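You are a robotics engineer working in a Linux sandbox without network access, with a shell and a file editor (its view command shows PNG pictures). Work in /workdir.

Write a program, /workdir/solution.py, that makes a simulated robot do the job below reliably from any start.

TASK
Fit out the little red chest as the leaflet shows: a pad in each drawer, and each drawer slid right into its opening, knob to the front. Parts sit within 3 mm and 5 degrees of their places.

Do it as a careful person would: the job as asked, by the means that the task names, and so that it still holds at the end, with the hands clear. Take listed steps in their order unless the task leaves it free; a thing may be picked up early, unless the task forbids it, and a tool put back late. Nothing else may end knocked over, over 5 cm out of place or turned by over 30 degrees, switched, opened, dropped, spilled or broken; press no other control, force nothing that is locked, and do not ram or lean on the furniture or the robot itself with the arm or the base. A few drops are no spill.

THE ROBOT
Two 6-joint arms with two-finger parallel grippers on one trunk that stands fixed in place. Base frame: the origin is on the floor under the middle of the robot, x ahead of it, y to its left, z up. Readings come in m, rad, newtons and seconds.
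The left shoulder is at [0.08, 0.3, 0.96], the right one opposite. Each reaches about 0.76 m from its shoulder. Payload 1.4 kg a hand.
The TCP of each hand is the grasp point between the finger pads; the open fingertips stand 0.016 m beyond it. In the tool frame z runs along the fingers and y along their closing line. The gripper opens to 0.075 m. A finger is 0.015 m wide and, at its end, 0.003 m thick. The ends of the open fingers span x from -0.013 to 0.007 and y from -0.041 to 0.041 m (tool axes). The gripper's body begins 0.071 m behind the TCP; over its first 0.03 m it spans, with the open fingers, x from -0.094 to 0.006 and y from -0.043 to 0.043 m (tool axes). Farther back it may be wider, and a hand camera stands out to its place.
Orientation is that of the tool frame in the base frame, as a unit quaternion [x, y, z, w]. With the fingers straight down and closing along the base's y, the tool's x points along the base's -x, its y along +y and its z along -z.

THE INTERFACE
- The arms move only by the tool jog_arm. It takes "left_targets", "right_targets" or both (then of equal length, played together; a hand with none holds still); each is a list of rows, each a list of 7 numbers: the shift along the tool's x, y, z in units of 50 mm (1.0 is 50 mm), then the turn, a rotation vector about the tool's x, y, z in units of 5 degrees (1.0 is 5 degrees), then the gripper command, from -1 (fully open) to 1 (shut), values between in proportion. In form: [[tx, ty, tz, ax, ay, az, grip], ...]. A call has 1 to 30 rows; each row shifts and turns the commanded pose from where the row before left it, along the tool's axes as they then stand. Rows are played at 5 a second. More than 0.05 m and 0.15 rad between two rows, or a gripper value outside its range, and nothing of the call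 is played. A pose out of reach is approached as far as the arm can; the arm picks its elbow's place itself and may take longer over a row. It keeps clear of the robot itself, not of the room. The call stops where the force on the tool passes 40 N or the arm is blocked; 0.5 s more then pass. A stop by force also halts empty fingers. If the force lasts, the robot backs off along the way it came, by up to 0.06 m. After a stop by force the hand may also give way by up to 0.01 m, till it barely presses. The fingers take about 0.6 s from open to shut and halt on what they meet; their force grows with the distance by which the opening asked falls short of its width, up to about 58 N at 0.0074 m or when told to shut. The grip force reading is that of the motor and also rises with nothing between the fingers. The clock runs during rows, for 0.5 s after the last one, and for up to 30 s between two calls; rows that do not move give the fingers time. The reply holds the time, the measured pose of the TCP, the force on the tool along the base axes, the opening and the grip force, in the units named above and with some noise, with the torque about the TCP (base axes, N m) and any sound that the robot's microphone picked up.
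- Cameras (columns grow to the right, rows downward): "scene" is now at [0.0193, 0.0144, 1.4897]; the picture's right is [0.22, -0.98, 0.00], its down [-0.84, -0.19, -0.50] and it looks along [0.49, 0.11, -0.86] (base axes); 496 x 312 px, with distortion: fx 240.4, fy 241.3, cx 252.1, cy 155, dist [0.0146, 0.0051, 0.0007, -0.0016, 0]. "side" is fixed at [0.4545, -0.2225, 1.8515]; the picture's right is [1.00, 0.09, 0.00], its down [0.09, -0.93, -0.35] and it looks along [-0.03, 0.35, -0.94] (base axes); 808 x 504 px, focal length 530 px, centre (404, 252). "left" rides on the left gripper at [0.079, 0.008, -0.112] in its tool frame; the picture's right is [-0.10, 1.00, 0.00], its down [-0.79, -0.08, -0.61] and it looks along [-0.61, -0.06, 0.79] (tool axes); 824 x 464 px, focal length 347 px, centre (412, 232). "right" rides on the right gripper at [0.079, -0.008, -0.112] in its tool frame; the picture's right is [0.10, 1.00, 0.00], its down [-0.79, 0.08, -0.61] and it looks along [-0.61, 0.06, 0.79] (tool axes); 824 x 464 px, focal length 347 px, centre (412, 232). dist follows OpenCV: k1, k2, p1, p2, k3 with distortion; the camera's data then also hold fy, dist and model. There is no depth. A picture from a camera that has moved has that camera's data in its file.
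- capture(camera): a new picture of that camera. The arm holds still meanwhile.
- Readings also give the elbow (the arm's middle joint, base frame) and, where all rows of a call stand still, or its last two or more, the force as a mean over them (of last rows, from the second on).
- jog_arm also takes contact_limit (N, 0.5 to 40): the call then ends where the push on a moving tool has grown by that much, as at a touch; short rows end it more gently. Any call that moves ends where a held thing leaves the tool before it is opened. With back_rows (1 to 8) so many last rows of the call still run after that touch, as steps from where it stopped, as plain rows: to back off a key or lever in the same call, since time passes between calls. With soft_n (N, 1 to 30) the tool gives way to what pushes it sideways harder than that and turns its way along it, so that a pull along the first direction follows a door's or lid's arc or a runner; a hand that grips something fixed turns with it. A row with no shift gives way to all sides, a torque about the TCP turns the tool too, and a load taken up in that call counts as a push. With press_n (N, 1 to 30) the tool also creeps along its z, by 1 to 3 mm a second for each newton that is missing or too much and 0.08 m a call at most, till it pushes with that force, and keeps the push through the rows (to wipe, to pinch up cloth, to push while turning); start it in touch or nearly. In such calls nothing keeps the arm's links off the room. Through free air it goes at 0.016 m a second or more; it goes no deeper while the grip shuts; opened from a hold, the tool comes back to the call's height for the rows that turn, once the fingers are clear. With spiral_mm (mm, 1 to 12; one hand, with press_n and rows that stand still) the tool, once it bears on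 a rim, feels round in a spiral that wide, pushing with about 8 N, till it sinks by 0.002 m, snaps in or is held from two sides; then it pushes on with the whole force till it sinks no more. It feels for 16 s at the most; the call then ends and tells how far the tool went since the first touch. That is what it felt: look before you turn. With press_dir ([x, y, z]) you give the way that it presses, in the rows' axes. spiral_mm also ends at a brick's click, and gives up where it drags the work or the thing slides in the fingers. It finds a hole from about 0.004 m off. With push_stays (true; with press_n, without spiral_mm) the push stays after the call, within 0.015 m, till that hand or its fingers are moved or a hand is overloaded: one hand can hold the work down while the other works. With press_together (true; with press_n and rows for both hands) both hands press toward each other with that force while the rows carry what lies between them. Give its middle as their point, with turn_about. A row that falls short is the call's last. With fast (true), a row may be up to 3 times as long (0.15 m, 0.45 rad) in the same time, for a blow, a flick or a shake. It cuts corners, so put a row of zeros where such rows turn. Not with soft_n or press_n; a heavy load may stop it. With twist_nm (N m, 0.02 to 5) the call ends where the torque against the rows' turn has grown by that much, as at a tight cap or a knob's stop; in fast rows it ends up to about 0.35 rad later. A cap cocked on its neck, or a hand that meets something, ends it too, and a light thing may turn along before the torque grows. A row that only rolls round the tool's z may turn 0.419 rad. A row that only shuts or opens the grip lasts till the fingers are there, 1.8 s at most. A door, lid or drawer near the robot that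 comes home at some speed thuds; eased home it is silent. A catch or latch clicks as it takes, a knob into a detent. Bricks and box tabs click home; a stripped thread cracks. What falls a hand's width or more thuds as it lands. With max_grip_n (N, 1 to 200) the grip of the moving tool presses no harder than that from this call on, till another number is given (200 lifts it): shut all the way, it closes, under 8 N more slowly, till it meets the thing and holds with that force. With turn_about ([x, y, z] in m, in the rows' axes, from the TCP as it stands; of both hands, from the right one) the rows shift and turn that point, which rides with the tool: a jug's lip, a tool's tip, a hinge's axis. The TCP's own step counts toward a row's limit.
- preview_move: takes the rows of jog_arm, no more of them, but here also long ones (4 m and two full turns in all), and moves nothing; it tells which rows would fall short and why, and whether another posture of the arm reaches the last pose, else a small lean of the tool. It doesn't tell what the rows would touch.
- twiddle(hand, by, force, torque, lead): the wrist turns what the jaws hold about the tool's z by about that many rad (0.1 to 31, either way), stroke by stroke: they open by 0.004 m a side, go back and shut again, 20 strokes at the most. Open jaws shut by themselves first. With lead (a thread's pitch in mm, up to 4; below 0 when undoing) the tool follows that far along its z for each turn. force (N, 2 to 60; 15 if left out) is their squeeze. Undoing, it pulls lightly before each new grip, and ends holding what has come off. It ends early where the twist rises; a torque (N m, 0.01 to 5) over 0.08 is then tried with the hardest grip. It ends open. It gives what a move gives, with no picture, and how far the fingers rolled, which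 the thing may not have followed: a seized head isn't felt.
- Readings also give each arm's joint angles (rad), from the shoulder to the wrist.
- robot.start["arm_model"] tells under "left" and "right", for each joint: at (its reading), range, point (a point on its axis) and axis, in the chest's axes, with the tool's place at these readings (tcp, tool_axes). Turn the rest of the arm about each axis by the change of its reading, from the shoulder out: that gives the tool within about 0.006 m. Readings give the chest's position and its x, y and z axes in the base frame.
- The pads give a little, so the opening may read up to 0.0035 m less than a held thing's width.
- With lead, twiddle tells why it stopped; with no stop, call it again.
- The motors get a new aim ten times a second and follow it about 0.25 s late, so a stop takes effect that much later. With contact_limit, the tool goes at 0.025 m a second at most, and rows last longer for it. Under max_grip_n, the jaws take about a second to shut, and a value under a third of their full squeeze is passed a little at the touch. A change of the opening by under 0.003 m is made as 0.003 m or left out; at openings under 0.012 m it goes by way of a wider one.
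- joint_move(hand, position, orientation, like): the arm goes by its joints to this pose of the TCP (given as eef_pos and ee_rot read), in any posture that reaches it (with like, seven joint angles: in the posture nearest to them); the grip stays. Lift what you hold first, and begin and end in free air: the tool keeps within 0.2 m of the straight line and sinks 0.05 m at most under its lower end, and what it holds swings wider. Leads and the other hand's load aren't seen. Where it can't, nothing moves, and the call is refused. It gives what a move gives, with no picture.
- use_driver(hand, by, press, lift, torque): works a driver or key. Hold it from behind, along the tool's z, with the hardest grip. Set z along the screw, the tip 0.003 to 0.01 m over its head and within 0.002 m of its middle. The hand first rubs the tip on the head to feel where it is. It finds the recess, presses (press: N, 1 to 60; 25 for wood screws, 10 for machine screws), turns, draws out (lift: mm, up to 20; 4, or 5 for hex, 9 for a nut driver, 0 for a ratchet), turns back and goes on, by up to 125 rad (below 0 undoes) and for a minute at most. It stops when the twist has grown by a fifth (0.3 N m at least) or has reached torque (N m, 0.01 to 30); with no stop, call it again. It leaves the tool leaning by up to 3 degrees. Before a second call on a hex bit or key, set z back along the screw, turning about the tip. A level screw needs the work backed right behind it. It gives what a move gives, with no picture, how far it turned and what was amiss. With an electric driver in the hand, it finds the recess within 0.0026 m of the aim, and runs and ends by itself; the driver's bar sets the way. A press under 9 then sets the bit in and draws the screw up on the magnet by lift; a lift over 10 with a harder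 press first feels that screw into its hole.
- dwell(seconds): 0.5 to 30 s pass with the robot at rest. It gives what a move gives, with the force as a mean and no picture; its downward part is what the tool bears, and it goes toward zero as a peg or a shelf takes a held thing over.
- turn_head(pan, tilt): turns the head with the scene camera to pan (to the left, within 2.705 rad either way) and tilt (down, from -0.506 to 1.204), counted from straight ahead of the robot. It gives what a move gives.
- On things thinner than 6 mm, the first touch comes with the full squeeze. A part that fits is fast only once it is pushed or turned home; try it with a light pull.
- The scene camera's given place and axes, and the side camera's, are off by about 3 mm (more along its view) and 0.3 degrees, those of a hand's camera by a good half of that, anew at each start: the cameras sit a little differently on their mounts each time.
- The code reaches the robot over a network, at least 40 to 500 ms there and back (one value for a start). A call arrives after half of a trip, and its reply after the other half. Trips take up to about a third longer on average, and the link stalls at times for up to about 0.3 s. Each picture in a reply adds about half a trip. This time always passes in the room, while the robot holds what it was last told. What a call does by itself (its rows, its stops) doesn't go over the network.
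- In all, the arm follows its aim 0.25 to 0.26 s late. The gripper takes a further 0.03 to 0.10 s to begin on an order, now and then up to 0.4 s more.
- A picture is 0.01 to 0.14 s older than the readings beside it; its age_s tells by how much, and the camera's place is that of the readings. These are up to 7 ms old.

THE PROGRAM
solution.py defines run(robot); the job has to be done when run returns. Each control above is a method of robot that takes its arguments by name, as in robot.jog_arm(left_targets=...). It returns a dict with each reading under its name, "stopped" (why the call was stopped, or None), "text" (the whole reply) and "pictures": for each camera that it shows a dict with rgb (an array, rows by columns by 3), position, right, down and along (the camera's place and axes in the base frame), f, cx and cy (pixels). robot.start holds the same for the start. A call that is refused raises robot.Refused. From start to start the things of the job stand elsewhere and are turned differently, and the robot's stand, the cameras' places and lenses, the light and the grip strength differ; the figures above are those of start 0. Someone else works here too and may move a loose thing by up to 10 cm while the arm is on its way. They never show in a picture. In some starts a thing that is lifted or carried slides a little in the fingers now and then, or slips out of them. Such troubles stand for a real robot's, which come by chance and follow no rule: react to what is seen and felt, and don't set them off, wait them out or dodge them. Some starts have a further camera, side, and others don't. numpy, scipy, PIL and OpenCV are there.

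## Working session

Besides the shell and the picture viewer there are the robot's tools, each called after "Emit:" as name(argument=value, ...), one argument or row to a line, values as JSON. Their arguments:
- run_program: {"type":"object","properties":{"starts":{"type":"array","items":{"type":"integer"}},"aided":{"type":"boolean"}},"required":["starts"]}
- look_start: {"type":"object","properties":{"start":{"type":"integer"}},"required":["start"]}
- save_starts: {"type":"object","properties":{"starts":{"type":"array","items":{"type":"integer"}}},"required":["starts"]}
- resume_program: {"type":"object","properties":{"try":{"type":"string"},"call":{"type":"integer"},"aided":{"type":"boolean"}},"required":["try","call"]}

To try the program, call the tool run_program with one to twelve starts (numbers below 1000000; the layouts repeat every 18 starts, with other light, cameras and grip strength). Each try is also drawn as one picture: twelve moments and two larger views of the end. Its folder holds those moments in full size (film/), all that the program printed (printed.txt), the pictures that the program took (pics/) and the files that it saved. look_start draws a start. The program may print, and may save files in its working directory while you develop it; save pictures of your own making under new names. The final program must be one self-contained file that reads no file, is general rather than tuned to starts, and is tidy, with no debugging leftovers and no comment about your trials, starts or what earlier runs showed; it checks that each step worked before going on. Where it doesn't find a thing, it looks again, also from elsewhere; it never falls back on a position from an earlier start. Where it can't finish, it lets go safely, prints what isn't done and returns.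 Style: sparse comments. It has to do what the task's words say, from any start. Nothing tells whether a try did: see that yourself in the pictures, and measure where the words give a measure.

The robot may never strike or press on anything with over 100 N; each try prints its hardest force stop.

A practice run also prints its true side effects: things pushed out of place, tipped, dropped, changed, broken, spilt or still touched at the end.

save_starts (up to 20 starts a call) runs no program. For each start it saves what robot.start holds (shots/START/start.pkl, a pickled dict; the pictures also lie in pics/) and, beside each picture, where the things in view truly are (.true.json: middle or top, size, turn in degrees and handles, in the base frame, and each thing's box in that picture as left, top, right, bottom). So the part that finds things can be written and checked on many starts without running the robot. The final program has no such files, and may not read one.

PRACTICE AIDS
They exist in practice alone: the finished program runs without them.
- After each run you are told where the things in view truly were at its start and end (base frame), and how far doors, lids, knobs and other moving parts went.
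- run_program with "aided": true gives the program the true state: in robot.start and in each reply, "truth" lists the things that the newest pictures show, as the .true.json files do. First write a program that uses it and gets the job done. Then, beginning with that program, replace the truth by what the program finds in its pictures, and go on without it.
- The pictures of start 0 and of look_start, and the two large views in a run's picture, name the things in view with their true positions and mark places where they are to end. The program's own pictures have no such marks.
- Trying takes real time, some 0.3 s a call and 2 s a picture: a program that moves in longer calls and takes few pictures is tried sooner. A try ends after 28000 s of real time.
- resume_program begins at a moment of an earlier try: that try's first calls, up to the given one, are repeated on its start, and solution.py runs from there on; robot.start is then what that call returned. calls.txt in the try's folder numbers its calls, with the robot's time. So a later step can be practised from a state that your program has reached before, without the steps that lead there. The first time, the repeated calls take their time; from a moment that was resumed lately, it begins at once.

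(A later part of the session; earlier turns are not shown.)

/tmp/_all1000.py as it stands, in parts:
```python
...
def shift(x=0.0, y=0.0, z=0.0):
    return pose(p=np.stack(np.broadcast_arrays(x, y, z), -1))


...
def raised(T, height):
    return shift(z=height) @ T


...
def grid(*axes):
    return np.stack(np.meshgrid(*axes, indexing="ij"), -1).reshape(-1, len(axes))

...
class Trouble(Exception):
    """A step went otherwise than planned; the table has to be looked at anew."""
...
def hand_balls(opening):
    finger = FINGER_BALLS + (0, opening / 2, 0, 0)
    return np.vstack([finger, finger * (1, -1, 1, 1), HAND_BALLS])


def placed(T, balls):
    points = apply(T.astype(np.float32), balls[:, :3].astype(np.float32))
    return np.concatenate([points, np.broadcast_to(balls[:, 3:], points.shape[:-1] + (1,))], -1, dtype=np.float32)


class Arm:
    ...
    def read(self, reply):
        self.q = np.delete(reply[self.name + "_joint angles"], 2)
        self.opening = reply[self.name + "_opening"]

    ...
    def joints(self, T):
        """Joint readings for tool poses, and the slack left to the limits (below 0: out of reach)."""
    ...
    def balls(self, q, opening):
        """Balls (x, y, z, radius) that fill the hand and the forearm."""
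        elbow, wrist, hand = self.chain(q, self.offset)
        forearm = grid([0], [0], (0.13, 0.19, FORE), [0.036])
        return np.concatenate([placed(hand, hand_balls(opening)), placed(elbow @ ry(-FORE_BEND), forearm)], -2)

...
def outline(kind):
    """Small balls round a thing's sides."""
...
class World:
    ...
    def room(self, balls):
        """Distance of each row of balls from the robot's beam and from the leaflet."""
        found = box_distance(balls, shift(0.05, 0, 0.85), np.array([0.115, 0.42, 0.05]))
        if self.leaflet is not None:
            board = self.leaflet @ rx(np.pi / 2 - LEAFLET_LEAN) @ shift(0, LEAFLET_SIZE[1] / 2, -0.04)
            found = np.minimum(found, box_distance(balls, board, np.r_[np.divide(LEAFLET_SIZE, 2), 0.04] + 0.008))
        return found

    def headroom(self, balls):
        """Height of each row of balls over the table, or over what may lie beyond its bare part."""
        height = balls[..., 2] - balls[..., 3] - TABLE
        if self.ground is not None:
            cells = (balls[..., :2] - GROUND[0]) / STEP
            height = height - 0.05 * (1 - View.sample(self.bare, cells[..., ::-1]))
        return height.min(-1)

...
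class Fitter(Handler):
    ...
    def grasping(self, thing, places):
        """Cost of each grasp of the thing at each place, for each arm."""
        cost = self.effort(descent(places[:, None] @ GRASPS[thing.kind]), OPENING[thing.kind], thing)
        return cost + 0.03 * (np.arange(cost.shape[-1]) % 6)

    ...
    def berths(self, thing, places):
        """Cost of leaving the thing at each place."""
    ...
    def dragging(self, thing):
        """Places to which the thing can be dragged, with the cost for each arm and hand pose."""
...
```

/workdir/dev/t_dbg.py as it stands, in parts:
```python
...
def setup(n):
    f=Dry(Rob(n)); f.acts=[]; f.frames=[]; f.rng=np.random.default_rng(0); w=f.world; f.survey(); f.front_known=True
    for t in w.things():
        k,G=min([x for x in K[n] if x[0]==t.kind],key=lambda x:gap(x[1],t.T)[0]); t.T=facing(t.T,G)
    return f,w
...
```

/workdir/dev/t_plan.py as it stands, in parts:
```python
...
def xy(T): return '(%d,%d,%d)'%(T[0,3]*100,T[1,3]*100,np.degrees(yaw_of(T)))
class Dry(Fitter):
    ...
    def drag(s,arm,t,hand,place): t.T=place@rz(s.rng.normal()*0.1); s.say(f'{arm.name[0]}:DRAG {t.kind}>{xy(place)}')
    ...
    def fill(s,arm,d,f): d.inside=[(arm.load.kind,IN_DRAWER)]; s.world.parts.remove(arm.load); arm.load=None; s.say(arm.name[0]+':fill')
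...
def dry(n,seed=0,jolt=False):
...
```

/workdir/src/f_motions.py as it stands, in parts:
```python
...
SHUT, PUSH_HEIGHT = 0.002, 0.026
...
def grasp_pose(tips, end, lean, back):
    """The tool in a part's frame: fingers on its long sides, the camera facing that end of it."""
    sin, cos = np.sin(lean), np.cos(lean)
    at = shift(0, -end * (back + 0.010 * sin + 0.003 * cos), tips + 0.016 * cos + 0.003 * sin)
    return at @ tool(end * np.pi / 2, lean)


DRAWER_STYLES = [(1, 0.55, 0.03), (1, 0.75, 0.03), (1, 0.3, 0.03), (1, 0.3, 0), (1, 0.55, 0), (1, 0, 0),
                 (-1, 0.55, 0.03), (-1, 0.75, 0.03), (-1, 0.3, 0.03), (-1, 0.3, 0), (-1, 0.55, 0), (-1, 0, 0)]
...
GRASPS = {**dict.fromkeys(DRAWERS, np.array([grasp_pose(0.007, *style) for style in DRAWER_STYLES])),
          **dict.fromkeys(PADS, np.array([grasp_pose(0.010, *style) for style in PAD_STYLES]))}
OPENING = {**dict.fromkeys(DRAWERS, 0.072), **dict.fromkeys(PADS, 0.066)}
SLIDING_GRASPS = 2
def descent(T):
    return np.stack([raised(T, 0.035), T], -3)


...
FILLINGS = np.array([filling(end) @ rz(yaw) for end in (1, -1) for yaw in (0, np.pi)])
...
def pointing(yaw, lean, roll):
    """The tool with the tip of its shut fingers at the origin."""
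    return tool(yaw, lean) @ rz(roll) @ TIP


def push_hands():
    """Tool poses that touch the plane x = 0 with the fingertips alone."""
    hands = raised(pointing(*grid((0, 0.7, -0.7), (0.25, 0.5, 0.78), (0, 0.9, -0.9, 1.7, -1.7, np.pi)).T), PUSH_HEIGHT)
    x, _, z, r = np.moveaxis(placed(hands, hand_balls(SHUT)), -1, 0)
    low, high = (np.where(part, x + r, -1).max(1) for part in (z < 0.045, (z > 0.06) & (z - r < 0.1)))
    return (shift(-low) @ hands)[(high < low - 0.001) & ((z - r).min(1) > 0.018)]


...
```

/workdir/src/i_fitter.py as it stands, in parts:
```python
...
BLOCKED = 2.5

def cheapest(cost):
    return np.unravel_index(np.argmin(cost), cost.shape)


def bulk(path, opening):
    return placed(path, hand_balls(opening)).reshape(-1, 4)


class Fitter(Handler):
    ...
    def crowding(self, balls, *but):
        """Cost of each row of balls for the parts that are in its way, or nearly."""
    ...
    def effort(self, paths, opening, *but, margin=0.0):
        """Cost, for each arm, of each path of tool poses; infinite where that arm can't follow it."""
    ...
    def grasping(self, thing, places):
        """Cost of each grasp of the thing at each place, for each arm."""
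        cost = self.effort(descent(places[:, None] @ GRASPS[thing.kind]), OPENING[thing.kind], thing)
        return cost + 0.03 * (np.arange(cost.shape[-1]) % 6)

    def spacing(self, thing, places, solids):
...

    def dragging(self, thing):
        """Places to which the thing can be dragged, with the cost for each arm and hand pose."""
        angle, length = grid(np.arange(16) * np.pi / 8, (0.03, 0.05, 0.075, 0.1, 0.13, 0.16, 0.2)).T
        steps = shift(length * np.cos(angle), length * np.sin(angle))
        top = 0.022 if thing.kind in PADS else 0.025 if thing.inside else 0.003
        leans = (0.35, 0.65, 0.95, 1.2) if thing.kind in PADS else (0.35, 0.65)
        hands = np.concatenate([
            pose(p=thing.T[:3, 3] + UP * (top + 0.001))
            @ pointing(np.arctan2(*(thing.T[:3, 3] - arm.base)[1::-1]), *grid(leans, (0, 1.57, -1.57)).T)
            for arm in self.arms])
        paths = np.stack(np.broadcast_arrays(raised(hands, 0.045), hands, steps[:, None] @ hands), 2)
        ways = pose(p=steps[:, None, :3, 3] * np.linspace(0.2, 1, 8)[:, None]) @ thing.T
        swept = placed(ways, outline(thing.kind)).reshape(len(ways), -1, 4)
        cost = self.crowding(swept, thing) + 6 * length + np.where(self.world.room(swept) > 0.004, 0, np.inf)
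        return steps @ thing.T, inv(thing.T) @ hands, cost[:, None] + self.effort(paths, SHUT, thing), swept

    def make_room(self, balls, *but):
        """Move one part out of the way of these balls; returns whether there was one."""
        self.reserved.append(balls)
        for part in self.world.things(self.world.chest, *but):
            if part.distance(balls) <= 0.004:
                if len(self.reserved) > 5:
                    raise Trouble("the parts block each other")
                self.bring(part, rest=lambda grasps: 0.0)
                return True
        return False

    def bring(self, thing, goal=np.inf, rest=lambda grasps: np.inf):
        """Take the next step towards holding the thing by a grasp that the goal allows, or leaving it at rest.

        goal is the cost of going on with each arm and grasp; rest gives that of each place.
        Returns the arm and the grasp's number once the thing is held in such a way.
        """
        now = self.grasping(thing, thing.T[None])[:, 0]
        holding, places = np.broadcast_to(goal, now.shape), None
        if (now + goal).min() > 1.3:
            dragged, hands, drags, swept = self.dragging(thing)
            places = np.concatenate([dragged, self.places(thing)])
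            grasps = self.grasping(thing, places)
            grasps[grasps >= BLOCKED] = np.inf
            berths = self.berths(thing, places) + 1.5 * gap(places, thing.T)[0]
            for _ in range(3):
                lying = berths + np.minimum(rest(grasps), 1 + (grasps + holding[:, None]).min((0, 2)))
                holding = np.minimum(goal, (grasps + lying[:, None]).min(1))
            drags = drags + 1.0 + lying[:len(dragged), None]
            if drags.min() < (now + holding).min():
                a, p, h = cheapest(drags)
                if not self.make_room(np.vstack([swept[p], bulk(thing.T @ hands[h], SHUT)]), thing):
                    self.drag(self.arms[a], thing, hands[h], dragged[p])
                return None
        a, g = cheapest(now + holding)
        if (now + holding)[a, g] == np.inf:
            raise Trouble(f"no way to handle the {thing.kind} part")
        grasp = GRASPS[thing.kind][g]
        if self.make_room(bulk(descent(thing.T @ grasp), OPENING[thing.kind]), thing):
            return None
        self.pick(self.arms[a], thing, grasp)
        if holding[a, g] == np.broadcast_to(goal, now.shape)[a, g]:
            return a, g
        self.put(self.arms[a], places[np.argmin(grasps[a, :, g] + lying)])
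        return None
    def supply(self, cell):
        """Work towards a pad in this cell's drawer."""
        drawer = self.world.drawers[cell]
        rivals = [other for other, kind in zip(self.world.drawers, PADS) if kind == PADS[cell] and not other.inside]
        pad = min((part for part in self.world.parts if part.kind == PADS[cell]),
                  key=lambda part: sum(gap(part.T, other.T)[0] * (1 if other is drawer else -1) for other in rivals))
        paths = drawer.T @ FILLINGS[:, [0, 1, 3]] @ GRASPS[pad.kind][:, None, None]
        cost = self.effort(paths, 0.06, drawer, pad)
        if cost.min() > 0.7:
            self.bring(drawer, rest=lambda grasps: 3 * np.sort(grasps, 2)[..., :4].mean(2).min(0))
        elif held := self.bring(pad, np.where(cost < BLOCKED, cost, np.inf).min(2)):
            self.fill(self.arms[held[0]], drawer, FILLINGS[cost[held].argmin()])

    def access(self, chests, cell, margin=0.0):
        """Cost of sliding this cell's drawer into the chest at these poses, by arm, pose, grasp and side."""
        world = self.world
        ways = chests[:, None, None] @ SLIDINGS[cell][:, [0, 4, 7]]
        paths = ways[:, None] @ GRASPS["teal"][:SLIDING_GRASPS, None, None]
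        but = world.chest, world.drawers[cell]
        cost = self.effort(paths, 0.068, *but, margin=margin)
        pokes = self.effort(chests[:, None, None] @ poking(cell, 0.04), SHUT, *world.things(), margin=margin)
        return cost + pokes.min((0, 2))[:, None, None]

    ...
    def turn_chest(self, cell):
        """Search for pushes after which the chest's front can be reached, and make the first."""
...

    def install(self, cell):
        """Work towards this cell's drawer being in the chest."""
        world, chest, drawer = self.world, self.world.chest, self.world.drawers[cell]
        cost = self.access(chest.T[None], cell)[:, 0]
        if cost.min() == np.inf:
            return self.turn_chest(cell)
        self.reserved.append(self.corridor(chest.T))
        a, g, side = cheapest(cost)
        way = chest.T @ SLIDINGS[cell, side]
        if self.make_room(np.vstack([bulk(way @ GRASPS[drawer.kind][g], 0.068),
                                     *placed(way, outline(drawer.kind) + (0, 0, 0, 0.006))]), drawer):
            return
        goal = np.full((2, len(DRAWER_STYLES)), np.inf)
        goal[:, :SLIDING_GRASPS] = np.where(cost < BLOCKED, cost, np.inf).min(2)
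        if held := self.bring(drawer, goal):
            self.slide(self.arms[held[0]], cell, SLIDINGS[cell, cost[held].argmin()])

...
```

View /workdir/dev/a.png

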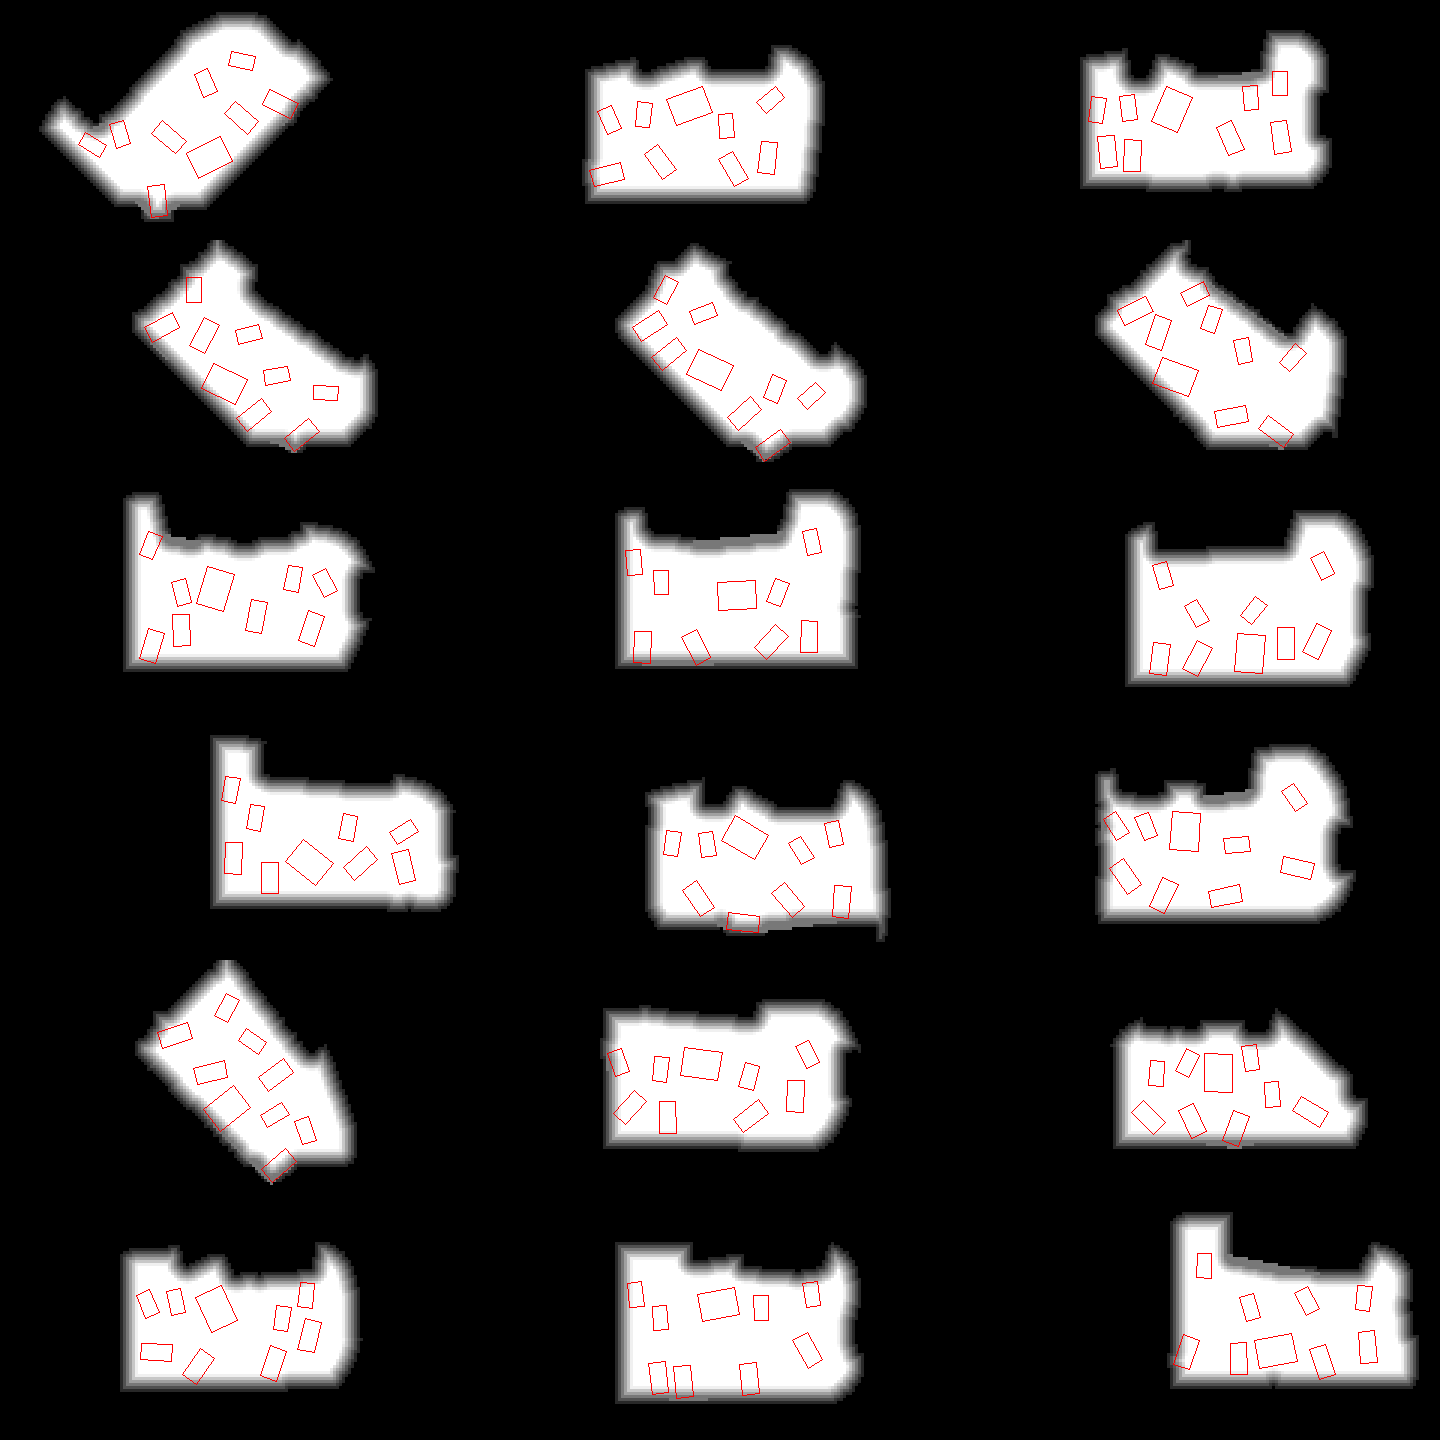

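```bash
cd /workdir; python - <<'E'
p='src/f_motions.py'; s=open(p).read()
s=s.replace('''def push_hands():''','''def drag_hands(top, rim):
    """Tool poses in a part's frame with nothing but the fingertips on its top, clear of its rim."""
    styles = grid(np.arange(12) * np.pi / 6, (0.3, 0.6, 0.9, 1.15), np.arange(8) * np.pi / 4)
    hands = raised(pointing(*styles.T), top + 0.001)
    x, y, z, r = np.moveaxis(placed(hands, hand_balls(SHUT)), -1, 0)
    floor = np.where((abs(x) < 0.018) & (abs(y) < 0.034), top - 0.006, rim + 0.004)
    return hands[(z - r > floor).all(1)]


def push_hands():''')
open(p,'w').write(s)

p='src/i_fitter.py'; s=open(p).read()
a=s.index("        top = 0.022 if thing.kind"); b=s.index("        paths = np.stack(np.broadcast_arrays(raised(hands")
s=s[:a]+'''        rim = SHAPES[thing.kind].height
        hands = thing.T @ drag_hands(rim if thing.kind in PADS else 0.025 if thing.inside else 0.003, rim)
        awkward = 0.3 * (1 + hands[:, 2, 2])
        best = np.argsort(self.effort(descent(hands), SHUT, thing) + awkward)[:, :16].ravel()
        hands, awkward = hands[best], awkward[best]
'''+s[b:]
s=s.replace('''        return steps @ thing.T, inv(thing.T) @ hands, cost[:, None] + self.effort(paths, SHUT, thing), swept
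''','''        cost = cost[:, None] + awkward + self.effort(paths, SHUT, thing)
        return steps @ thing.T, inv(thing.T) @ hands, cost, swept
''')
s=s.replace('''            raise Trouble(f"no way to handle the {thing.kind} part")''','''            raise NoWay(f"no way to handle the {thing.kind} part")''')
a=s.index("        pad = min((part for part"); b=s.index("    def access(")
s=s[:a]+'''        pads = sorted((part for part in self.world.parts if part.kind == PADS[cell]),
                      key=lambda pad: sum(gap(pad.T, other.T)[0] * (1 if other is drawer else -1) for other in rivals))
        paths = drawer.T @ FILLINGS[:, [0, 1, 3]] @ GRASPS[PADS[cell]][:, None, None]
        for pad in pads:
            cost = self.effort(paths, 0.06, drawer, pad)
            with contextlib.suppress(NoWay):
                if cost.min() > 0.7:
                    self.bring(drawer, rest=lambda grasps: 3 * np.sort(grasps, 2)[..., :4].mean(2).min(0))
                elif held := self.bring(pad, np.where(cost < BLOCKED, cost, np.inf).min(2)):
                    self.fill(self.arms[held[0]], drawer, FILLINGS[cost[held].argmin()])
                return
        raise NoWay(f"no way to get a pad into the {drawer.kind} drawer")

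'''+s[b:]
s=s.replace('''def cheapest(cost):''','''class NoWay(Trouble):
    pass


def cheapest(cost):''')
open(p,'w').write(s)
E
cd dev; export OMP_NUM_THREADS=1; (python t_plan.py 0 4 3 > /tmp/p0.txt 2>&1 & python t_plan.py 10 12 5 > /tmp/p1.txt 2>&1; wait); cat /tmp/p0.txt /tmp/p1.txt
```

```text
0 FAIL 7s 17 l:black>(24,16,176) r:fill l:PUSH14x2>(39,6,163) l:yellow>(44,33,-97) r:teal>(51,-14,-132) l:slide r:DRAG black>(60,-10,-11) r:black>(56,-14,-126) l:fill l:slide l:DRAG cream>(61,-5,-67) r:fill r:pink>(51,-8,-113) l:slide !no way to get a pad into the purple drawer !no way to get a pad into the purple drawer !no way to get a pad into the purple drawer
4 FAIL 3s 3 !no way to get a pad into the teal drawer !no way to get a pad into the teal drawer !no way to get a pad into the teal drawer
3 OK 4s 15 r:fill l:PUSH7x2>(44,8,19) r:cream>(37,-19,-168) r:teal>(27,-21,10) r:slide l:yellow>(26,-17,-175) l:fill r:yellow>(38,-36,174) r:slide r:fill r:slide l:cream>(62,12,55) l:fill l:purple>(38,-15,-128) r:slide
10 FAIL 4s 9 r:fill l:PUSH13x1>(49,-10,75) r:PUSH7x2>(50,-7,31) l:PUSH7x1>(52,-5,8) r:teal>(30,-40,-161) r:slide !no way to get a pad into the yellow drawer !no way to get a pad into the yellow drawer !no way to get a pad into the yellow drawer
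12 FAIL 6s 16 r:teal>(27,-8,163) r:fill l:PUSH3x1>(38,2,-27) r:cream>(40,-21,109) r:teal>(27,-25,1) r:slide r:black>(30,-28,29) l:fill l:yellow>(30,-26,-163) r:slide r:fill r:pink>(48,-15,11) r:slide !no way to get a pad into the purple drawer !no way to get a pad into the purple drawer !no way to get a pad into the purple drawer
5 OK 7s 21 r:fill l:PUSH2x2>(46,6,26) r:teal>(30,-26,-12) r:slide r:DRAG black>(59,-7,-107) r:black>(41,-7,-98) l:fill l:PUSH2x1>(47,5,5) r:cream>(40,-21,-4) l:DRAG yellow>(55,16,-108) l:yellow>(30,-28,-149) r:slide r:fill l:pink>(35,-17,-128) r:slide l:DRAG cream>(57,15,-153) l:cream>(52,19,-62) l:fill l:DRAG purple>(63,19,-153) l:purple>(34,-14,-134) r:slide
```

```bash
cd /workdir/dev; cat > t_dbg2.py <<'E'
from t_dbg import *
for n,sel in ((4,lambda w:w.drawers[0]),(10,lambda w:w.drawers[1]),(0,lambda w:w.drawers[3])):
    f,w=setup(n); t=sel(w); print(n,xy(t.T))
    print(f.grasping(t,t.T[None])[:,0])
    H=drag_hands(0.003,0.03); print(len(H), len(drag_hands(0.022,0.022)),len(drag_hands(0.025,0.03)))
    for arm in f.arms:
        q,sl=arm.joints(descent(t.T@H)); b=arm.balls(q,SHUT); r=w.room(b).min(1); h=w.headroom(b).min(1); sl=sl.min(1)
        i=np.argsort(-(r-(sl<0.04)))[:8]
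        print(arm.name,'slack',sl[i],' room',r[i]*1000,' head',h[i]*1000)
    d,hands,drags,swept=f.dragging(t); print('drags',drags.min((1,2)),(drags<np.inf).sum(), np.sort(w.room(swept))[-5:]*1000)
f=dry(12); w=f.world; t=w.drawers[3]; print(f.grasping(t,t.T[None])[:,0]);d,hands,drags,swept=f.dragging(t); print('drags',drags.min((1,2)),(drags<np.inf).sum())
H=drag_hands(0.003,0.03)
for arm in f.arms:
        q,sl=arm.joints(descent(t.T@H)); b=arm.balls(q,SHUT); r=w.room(b).min(1); h=w.headroom(b).min(1); sl=sl.min(1)
        i=np.argsort(-sl)[:8]
        print(arm.name,'slack',sl[i],' room',r[i]*1000,' head',h[i]*1000)
E
python t_dbg2.py
```

```text
4 (20,-17,35)
[[inf inf inf inf inf inf inf inf inf inf inf inf]
 [inf inf inf inf inf inf inf inf inf inf inf inf]]
18 222 178
left slack [0.21 0.19 0.1  0.16 0.09 0.33 0.21 0.22]  room [ -4.16 -13.   -13.   -13.   -22.   -22.   -22.   -22.  ]  head [ 2.48  2.48  2.48  2.48  2.48 -7.57  2.48  2.42]
right slack [0.5  0.15 0.28 0.35 0.21 0.23 0.3  0.31]  room [  0.64  -3.2   -6.51 -13.   -22.   -22.   -22.   -22.  ]  head [2.42 1.   2.48 2.48 2.48 2.48 2.48 2.48]
drags [inf inf] 0 [39.52 40.   40.   40.   40.  ]
10 (21,-7,-6)
[[inf inf inf inf inf inf inf inf inf inf inf inf]
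 [inf inf inf inf inf inf inf inf inf inf inf inf]]
18 222 178
left slack [0.29 0.43 0.34 0.32 0.3  0.36 0.35 0.32]  room [ 28.82   9.58   5.61 -11.52 -13.   -15.06 -19.88 -22.  ]  head [2.42 1.   2.48 2.48 2.48 2.42 2.48 2.48]
right slack [0.46 0.5  0.3  0.48 0.43 0.5  0.48 0.5 ]  room [ 14.67   8.26   5.38  -5.77 -13.   -14.12 -22.   -22.  ]  head [2.42 2.48 1.   2.48 2.48 2.42 2.48 2.48]
drags [inf inf] 0 [40. 40. 40. 40. 40.]
0 (23,26,-83)
[[inf inf inf inf inf inf inf inf inf inf inf inf]
 [inf inf inf inf inf inf inf inf inf inf inf inf]]
18 222 178
left slack [0.25 0.1  0.13 0.26 0.15 0.19 0.15 0.19]  room [ 20.7   18.18   6.41  -8.16 -22.   -22.   -22.   -22.  ]  head [2.48 2.48 2.48 2.48 2.48 2.48 2.48 2.48]
right slack [-0.05 -0.23 -0.73 -0.23 -0.05 -0.49 -0.05 -0.07]  room [  8.93  -5.34  -6.36 -12.07 -12.15 -13.   -13.   -13.  ]  head [ 0.37 -4.05 -3.91  0.42 -0.57 -3.77 -1.93 -3.12]
drags [inf inf] 0 [40. 40. 40. 40. 40.]
12 FAIL 6s 16 r:teal>(27,-8,163) r:fill l:PUSH3x1>(38,2,-28) r:cream>(40,-21,109) r:teal>(27,-25,1) r:slide r:black>(30,-28,29) l:fill l:yellow>(30,-26,-163) r:slide r:fill r:pink>(48,-15,11) r:slide !no way to get a pad into the purple drawer !no way to get a pad into the purple drawer !no way to get a pad into the purple drawer
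[[inf inf inf inf inf inf inf inf inf inf inf inf]
 [inf inf inf inf inf inf inf inf inf inf inf inf]]
drags [inf inf] 0
left slack [-0.05 -0.05 -0.05 -0.05 -0.05 -0.05 -0.05 -0.05]  room [40. 40. 40. 40. 40. 40. 40. 40.]  head [-3.7  -2.21  0.29 -0.83  0.31  2.29  0.47  0.78]
right slack [-0.05 -0.05 -0.05 -0.05 -0.05 -0.05 -0.05 -0.05]  room [40. 40. 40. 40. 40. 40. 40. 40.]  head [-11.37 -11.93 -10.81  -7.63  -9.71  -9.11  -9.34 -10.29]
```

```bash
cd /workdir; python - <<'E'
p='src/f_motions.py'; s=open(p).read()
a=s.index("DRAWER_STYLES = ["); b=s.index("OPENING = {")
s=s[:a]+'''def grasp_poses(tips, *styles):
    return np.array([grasp_pose(tips, end, *style) for end in (1, -1) for style in styles + ((-0.3, -0.02),)])


GRASPS = {**dict.fromkeys(DRAWERS, grasp_poses(0.007, (0.55, 0.03), (0.75, 0.03), (0.3, 0.03),
                                               (0.3, 0), (0.55, 0), (0, 0))),
          **dict.fromkeys(PADS, grasp_poses(0.010, (0.3, 0), (0.55, 0), (0, 0),
                                            (0.3, 0.02), (0.55, 0.02), (0.8, 0.02)))}
GRASP_COSTS = np.tile(np.r_[0.03 * np.arange(6), 0.4], 2)
'''+s[b:]
s=s.replace('''    """Tool poses in a part's frame with nothing but the fingertips on its top, clear of its rim."""''','''    """Tool poses in a part's frame with the fingertips at the height top and the rest clear of its rim."""''')
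open(p,'w').write(s)

p='src/i_fitter.py'; s=open(p).read()
s=s.replace('''        cost = self.effort(descent(places[:, None] @ GRASPS[thing.kind]), OPENING[thing.kind], thing)
        return cost + 0.03 * (np.arange(cost.shape[-1]) % 6)
''','''        return GRASP_COSTS + self.effort(descent(places[:, None] @ GRASPS[thing.kind]), OPENING[thing.kind], thing)
''')
s=s.replace("len(DRAWER_STYLES)","len(GRASP_COSTS)")
a=s.index("    def dragging("); b=s.index("    def make_room(")
s=s[:a]+'''    def dragging(self, thing):
        """Places to drag the thing to, the hand's first and last poses for that, their costs, and what is swept."""
        angle, length = grid(np.arange(16) * np.pi / 8, (0.03, 0.05, 0.075, 0.1, 0.13, 0.16, 0.2)).T
        ways = np.c_[np.cos(angle), np.sin(angle)]
        hooked = thing.kind in DRAWERS and not thing.inside
        play = hooked / abs(ways / (0.018, 0.034)).max(1)
        places, ends = (thing.T @ shift(*(ways.T * way)) for way in (length, length + play))
        hands = drag_hands(0.025 if thing.inside else 0.022, SHAPES[thing.kind].height)
        awkward = 0.3 * (1 + hands[:, 2, 2])
        best = np.argsort(self.effort(descent(thing.T @ hands), SHUT, thing) + awkward)[:, :16].ravel()
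        first, last = np.broadcast_arrays(thing.T @ hands[best], ends[:, None] @ hands[best])
        paths = np.stack([raised(first, 0.045), first, last], 2)
        swept = placed(np.linspace(thing.T, places, 9, axis=1)[:, 1:], outline(thing.kind)).reshape(len(ways), -1, 4)
        cost = self.crowding(swept, thing) + 6 * length + np.where(self.world.room(swept) > 0.004, 0, np.inf)
        return places, paths, cost[:, None] + awkward[best] + self.effort(paths, SHUT, thing), swept

'''+s[b:]
s=s.replace("dragged, hands, drags, swept = self.dragging(thing)","dragged, paths, drags, swept = self.dragging(thing)")
s=s.replace('''                if not self.make_room(np.vstack([swept[p], bulk(thing.T @ hands[h], SHUT)]), thing):
                    self.drag(self.arms[a], thing, hands[h], dragged[p])''','''                if not self.make_room(np.vstack([swept[p], bulk(paths[p, h], SHUT)]), thing):
                    self.drag(self.arms[a], thing, inv(thing.T) @ paths[p, h], dragged[p])''')
open(p,'w').write(s)
E
cd dev; export OMP_NUM_THREADS=1; (python t_plan.py 0 4 3 > /tmp/p0.txt 2>&1 & python t_plan.py 10 12 5 > /tmp/p1.txt 2>&1; wait); cat /tmp/p0.txt /tmp/p1.txt
```

```text
0 OK 7s 18 l:black>(24,16,176) r:fill l:PUSH14x2>(39,6,163) l:yellow>(44,33,-97) r:teal>(51,-14,-132) l:slide r:DRAG black>(60,-6,-11) r:black>(56,-14,-126) l:fill l:slide l:DRAG cream>(61,-5,-67) r:fill r:pink>(51,-8,-113) l:slide l:cream>(40,45,25) l:fill l:purple>(27,30,-22) l:slide
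4 OK 4s 15 r:fill l:PUSH2x2>(48,0,8) r:DRAG teal>(23,-15,35) r:slide l:DRAG black>(61,8,-158) l:DRAG black>(59,6,-167) l:fill l:yellow>(47,16,-43) r:slide r:fill r:slide l:DRAG cream>(65,11,-118) l:fill l:purple>(34,-3,12) r:slide
3 OK 5s 15 r:fill l:PUSH7x2>(44,8,19) r:cream>(37,-18,-179) r:teal>(27,-21,10) r:slide l:yellow>(28,-21,179) l:fill r:yellow>(39,-32,179) r:slide r:fill r:slide l:cream>(62,12,55) l:fill l:purple>(38,-15,-128) r:slide
10 OK 7s 18 r:fill l:PUSH13x1>(49,-10,75) r:PUSH7x2>(50,-7,31) l:PUSH7x1>(52,-5,8) r:teal>(30,-40,-161) r:slide l:DRAG yellow>(26,-8,-6) l:DRAG black>(45,5,-82) l:fill l:PUSH1x1>(52,-7,-12) r:cream>(47,-32,-116) r:slide r:fill r:pink>(30,-26,-163) r:slide l:fill r:purple>(30,6,30) r:slide
12 OK 6s 17 r:fill l:PUSH3x1>(38,2,-27) r:cream>(42,-21,158) r:teal>(28,-25,0) r:slide r:black>(31,-25,174) l:fill l:yellow>(30,-28,-150) r:slide r:fill r:pink>(48,-14,12) r:slide l:DRAG purple>(54,12,-162) l:DRAG cream>(63,0,-118) l:fill l:purple>(51,13,-88) r:slide
5 FAIL 7s 17 r:fill l:PUSH2x2>(46,6,26) r:teal>(30,-26,-12) r:slide r:DRAG black>(50,-5,-107) l:fill l:PUSH2x1>(47,5,5) r:cream>(40,-26,5) l:DRAG yellow>(55,16,-108) l:yellow>(30,-26,-163) r:slide r:fill l:pink>(30,-17,-145) r:slide !no way to get a pad into the purple drawer !no way to get a pad into the purple drawer !no way to get a pad into the purple drawer
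```

```bash
cd /workdir/dev; cat > t_dbg2.py <<'E'
from t_dbg import *
f=dry(5); w=f.world
for t in w.parts:
  print(t.kind,xy(t.T),f.grasping(t,t.T[None])[:,0].min());d,hands,drags,swept=f.dragging(t); print('drags',drags.min((1,2)),(drags<np.inf).sum())
  H=drag_hands(0.022,SHAPES[t.kind].height)
  for arm in f.arms[:1]:
        q,sl=arm.joints(descent(t.T@H)); b=arm.balls(q,SHUT); r=w.room(b).min(1); h=w.headroom(b).min(1); sl=sl.min(1)
        i=np.argsort(-sl)[:8]
        print(arm.name,len(H),'slack',sl[i],' room',r[i]*1000,' head',h[i]*1000,'lean',np.arccos(-H[i,2,2]))
  g=f.grasping(t,d).min((0,2)); be=f.berths(t,d); dr=drags.min((0,2)); print(np.c_[d[:,:2,3],g,be,dr][(g<np.inf)][:12])
E
python t_dbg2.py
```

```text
5 OK 7s 19 r:fill l:PUSH2x2>(46,6,20) r:teal>(30,-26,-12) r:slide r:DRAG black>(50,-5,-107) l:fill l:PUSH2x1>(47,4,-6) r:cream>(49,-21,-89) l:yellow>(30,-28,-150) r:slide r:fill l:pink>(31,-15,-145) r:slide l:DRAG cream>(56,14,-153) l:cream>(58,12,-148) l:fill l:DRAG purple>(63,19,-153) l:purple>(41,-22,-155) r:slide
```

```bash
cd /workdir/dev; sed -i 's/f=dry(5)/f=dry(5,5)/' t_dbg2.py; python t_dbg2.py
```

```text
5 FAIL 7s 17 r:fill l:PUSH2x2>(46,6,26) r:teal>(30,-26,-12) r:slide r:DRAG black>(50,-5,-107) l:fill l:PUSH2x1>(47,5,5) r:cream>(40,-26,5) l:DRAG yellow>(55,16,-108) l:yellow>(30,-26,-163) r:slide r:fill l:pink>(30,-17,-145) r:slide !no way to get a pad into the purple drawer !no way to get a pad into the purple drawer !no way to get a pad into the purple drawer
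purple (66,20,-153) inf
drags [0.25  inf] 489
left 134 slack [0.22 0.22 0.18 0.16 0.16 0.14 0.14 0.13]  room [40. 40. 40. 40. 40. 40. 40. 40.]  head [18.56 21.51 19.66 19.9  19.9  19.9  19.9  20.  ] lean [0.9 0.6 0.6 0.6 0.6 0.6 0.6 0.6]
[[0.63 0.19 0.24 0.   0.25]
 [0.62 0.18 0.12 0.   0.37]
 [0.59 0.17 0.11 0.   0.52]
 [0.57 0.16 0.   0.15 0.67]
 [0.54 0.15 0.    inf  inf]
 [0.52 0.13 0.    inf  inf]
 [0.48 0.12 0.    inf  inf]
 [0.64 0.18 0.29 0.   0.25]
 [0.63 0.17 0.19 0.   0.37]
 [0.61 0.15 0.08 0.   0.52]
 [0.6  0.13 0.03 0.05 0.71]
 [0.65 0.18 0.38 0.   0.25]]
cream (71,1,-153) inf
drags [0.64 0.81] 73
left 222 slack [ 0.1   0.1   0.03  0.02  0.01 -0.05 -0.05 -0.05]  room [40. 40. 40. 40. 40. 40. 40. 40.]  head [20.79 20.79 20.79 18.56 18.56 10.53  3.61 10.12] lean [0.9 0.9 0.9 0.9 0.9 0.3 0.3 0.3]
[[0.66 0.13 3.03  inf  inf]
 [0.64 0.15 2.91  inf 6.49]
 [0.63 0.19 2.79  inf 6.66]
 [0.66 0.06 0.63 0.02  inf]
 [0.64 0.08 0.45 0.22  inf]
 [0.62 0.1  0.27 0.15  inf]
 [0.59 0.12 0.15 0.11  inf]
 [0.56 0.14 0.12 0.32  inf]
 [0.64 0.04 0.53 0.    inf]
 [0.62 0.04 0.7  0.    inf]
 [0.64 0.01 0.57 0.    inf]]
```

```bash
cd /workdir; python - <<'E'
p='src/i_fitter.py'; s=open(p).read()
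s=s.replace('''    def install(self, cell):''','''    def fetch(self):
        """Bring in a part that lies out of reach, before the chest comes to stand in the way."""
        for part in self.world.parts:
            if self.grasping(part, part.T[None]).min() == np.inf:
                with contextlib.suppress(NoWay):
                    self.bring(part, rest=lambda grasps: 3 * grasps.min((0, 2)))
                    return True
        return False

    def install(self, cell):''')
s=s.replace('''        if cost.min() == np.inf:
            return self.turn_chest(cell)
        self.reserved''','''        if cost.min() == np.inf:
            return self.fetch() or self.turn_chest(cell)
        self.reserved''')
s=s.replace("drags = drags + 1.0 + lying","drags = drags + 1.5 + lying")
open(p,'w').write(s)
E
cd dev; cat > plans.sh <<'E'
export OMP_NUM_THREADS=1
(for s in "$@"; do python t_plan.py s$s 0 1 2 3 4 5 6 7 8; done > /tmp/p0.txt 2>&1 & for s in "$@"; do python t_plan.py s$s 9 10 11 12 13 14 15 16 17; done > /tmp/p1.txt 2>&1; wait)
cat /tmp/p0.txt /tmp/p1.txt > /tmp/plans.txt; grep -c OK /tmp/plans.txt; grep -v ' OK' /tmp/plans.txt; awk '{printf "%s:%s ",$1,$4}' /tmp/plans.txt
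E
bash plans.sh 0 1 2 3 4
```

```text
85
1 FAIL 4s 5 [yellow jolted (43,16,126)] r:fill !no way to push the chest round !no way to push the chest round !no way to push the chest round
6 FAIL 3s 5 [chest jolted (58,0,163)] r:fill !no way to push the chest round !no way to push the chest round !no way to push the chest round
6 FAIL 0s 5 [chest jolted (58,1,163)] r:fill !no way to push the chest round !no way to push the chest round !no way to push the chest round
5 FAIL 7s 12 [yellow jolted (56,4,-108)] r:fill l:DRAG yellow>(58,12,-108) l:DRAG purple>(58,22,-153) r:DRAG black>(50,-5,-107) l:PUSH11x2>(41,4,26) r:DRAG black>(59,3,-115) r:teal>(30,-26,-12) r:slide !no way to get a pad into the yellow drawer !no way to get a pad into the yellow drawer !no way to get a pad into the yellow drawer
12 FAIL 7s 17 [cream jolted (80,7,-118)] r:fill l:DRAG purple>(60,17,-162) l:PUSH3x1>(38,2,-31) r:cream>(40,-21,141) r:teal>(27,-25,-1) r:slide r:black>(31,-28,30) l:fill l:yellow>(30,-28,-149) r:slide r:fill r:pink>(48,-15,11) r:slide !no way to get a pad into the purple drawer !no way to get a pad into the purple drawer !no way to get a pad into the purple drawer
0:18 1:16 2:11 3:15 4:16 5:23 6:14 7:14 8:13 0:21 1:16 2:12 3:16 4:18 5:22 6:13 7:15 8:14 0:20 1:5 2:12 3:16 4:17 5:21 6:5 7:14 8:14 0:20 1:17 2:12 3:18 4:18 5:23 6:5 7:15 8:15 0:19 1:16 2:12 3:16 4:15 5:12 6:14 7:16 8:14 9:14 10:17 11:11 12:17 13:10 14:10 15:12 16:13 17:14 9:16 10:17 11:12 12:17 13:12 14:11 15:11 16:13 17:15 9:17 10:22 11:12 12:17 13:11 14:11 15:13 16:14 17:15 9:15 10:17 11:12 12:18 13:12 14:11 15:13 16:14 17:14 9:15 10:18 11:12 12:18 13:13 14:11 15:13 16:15 17:14 
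```

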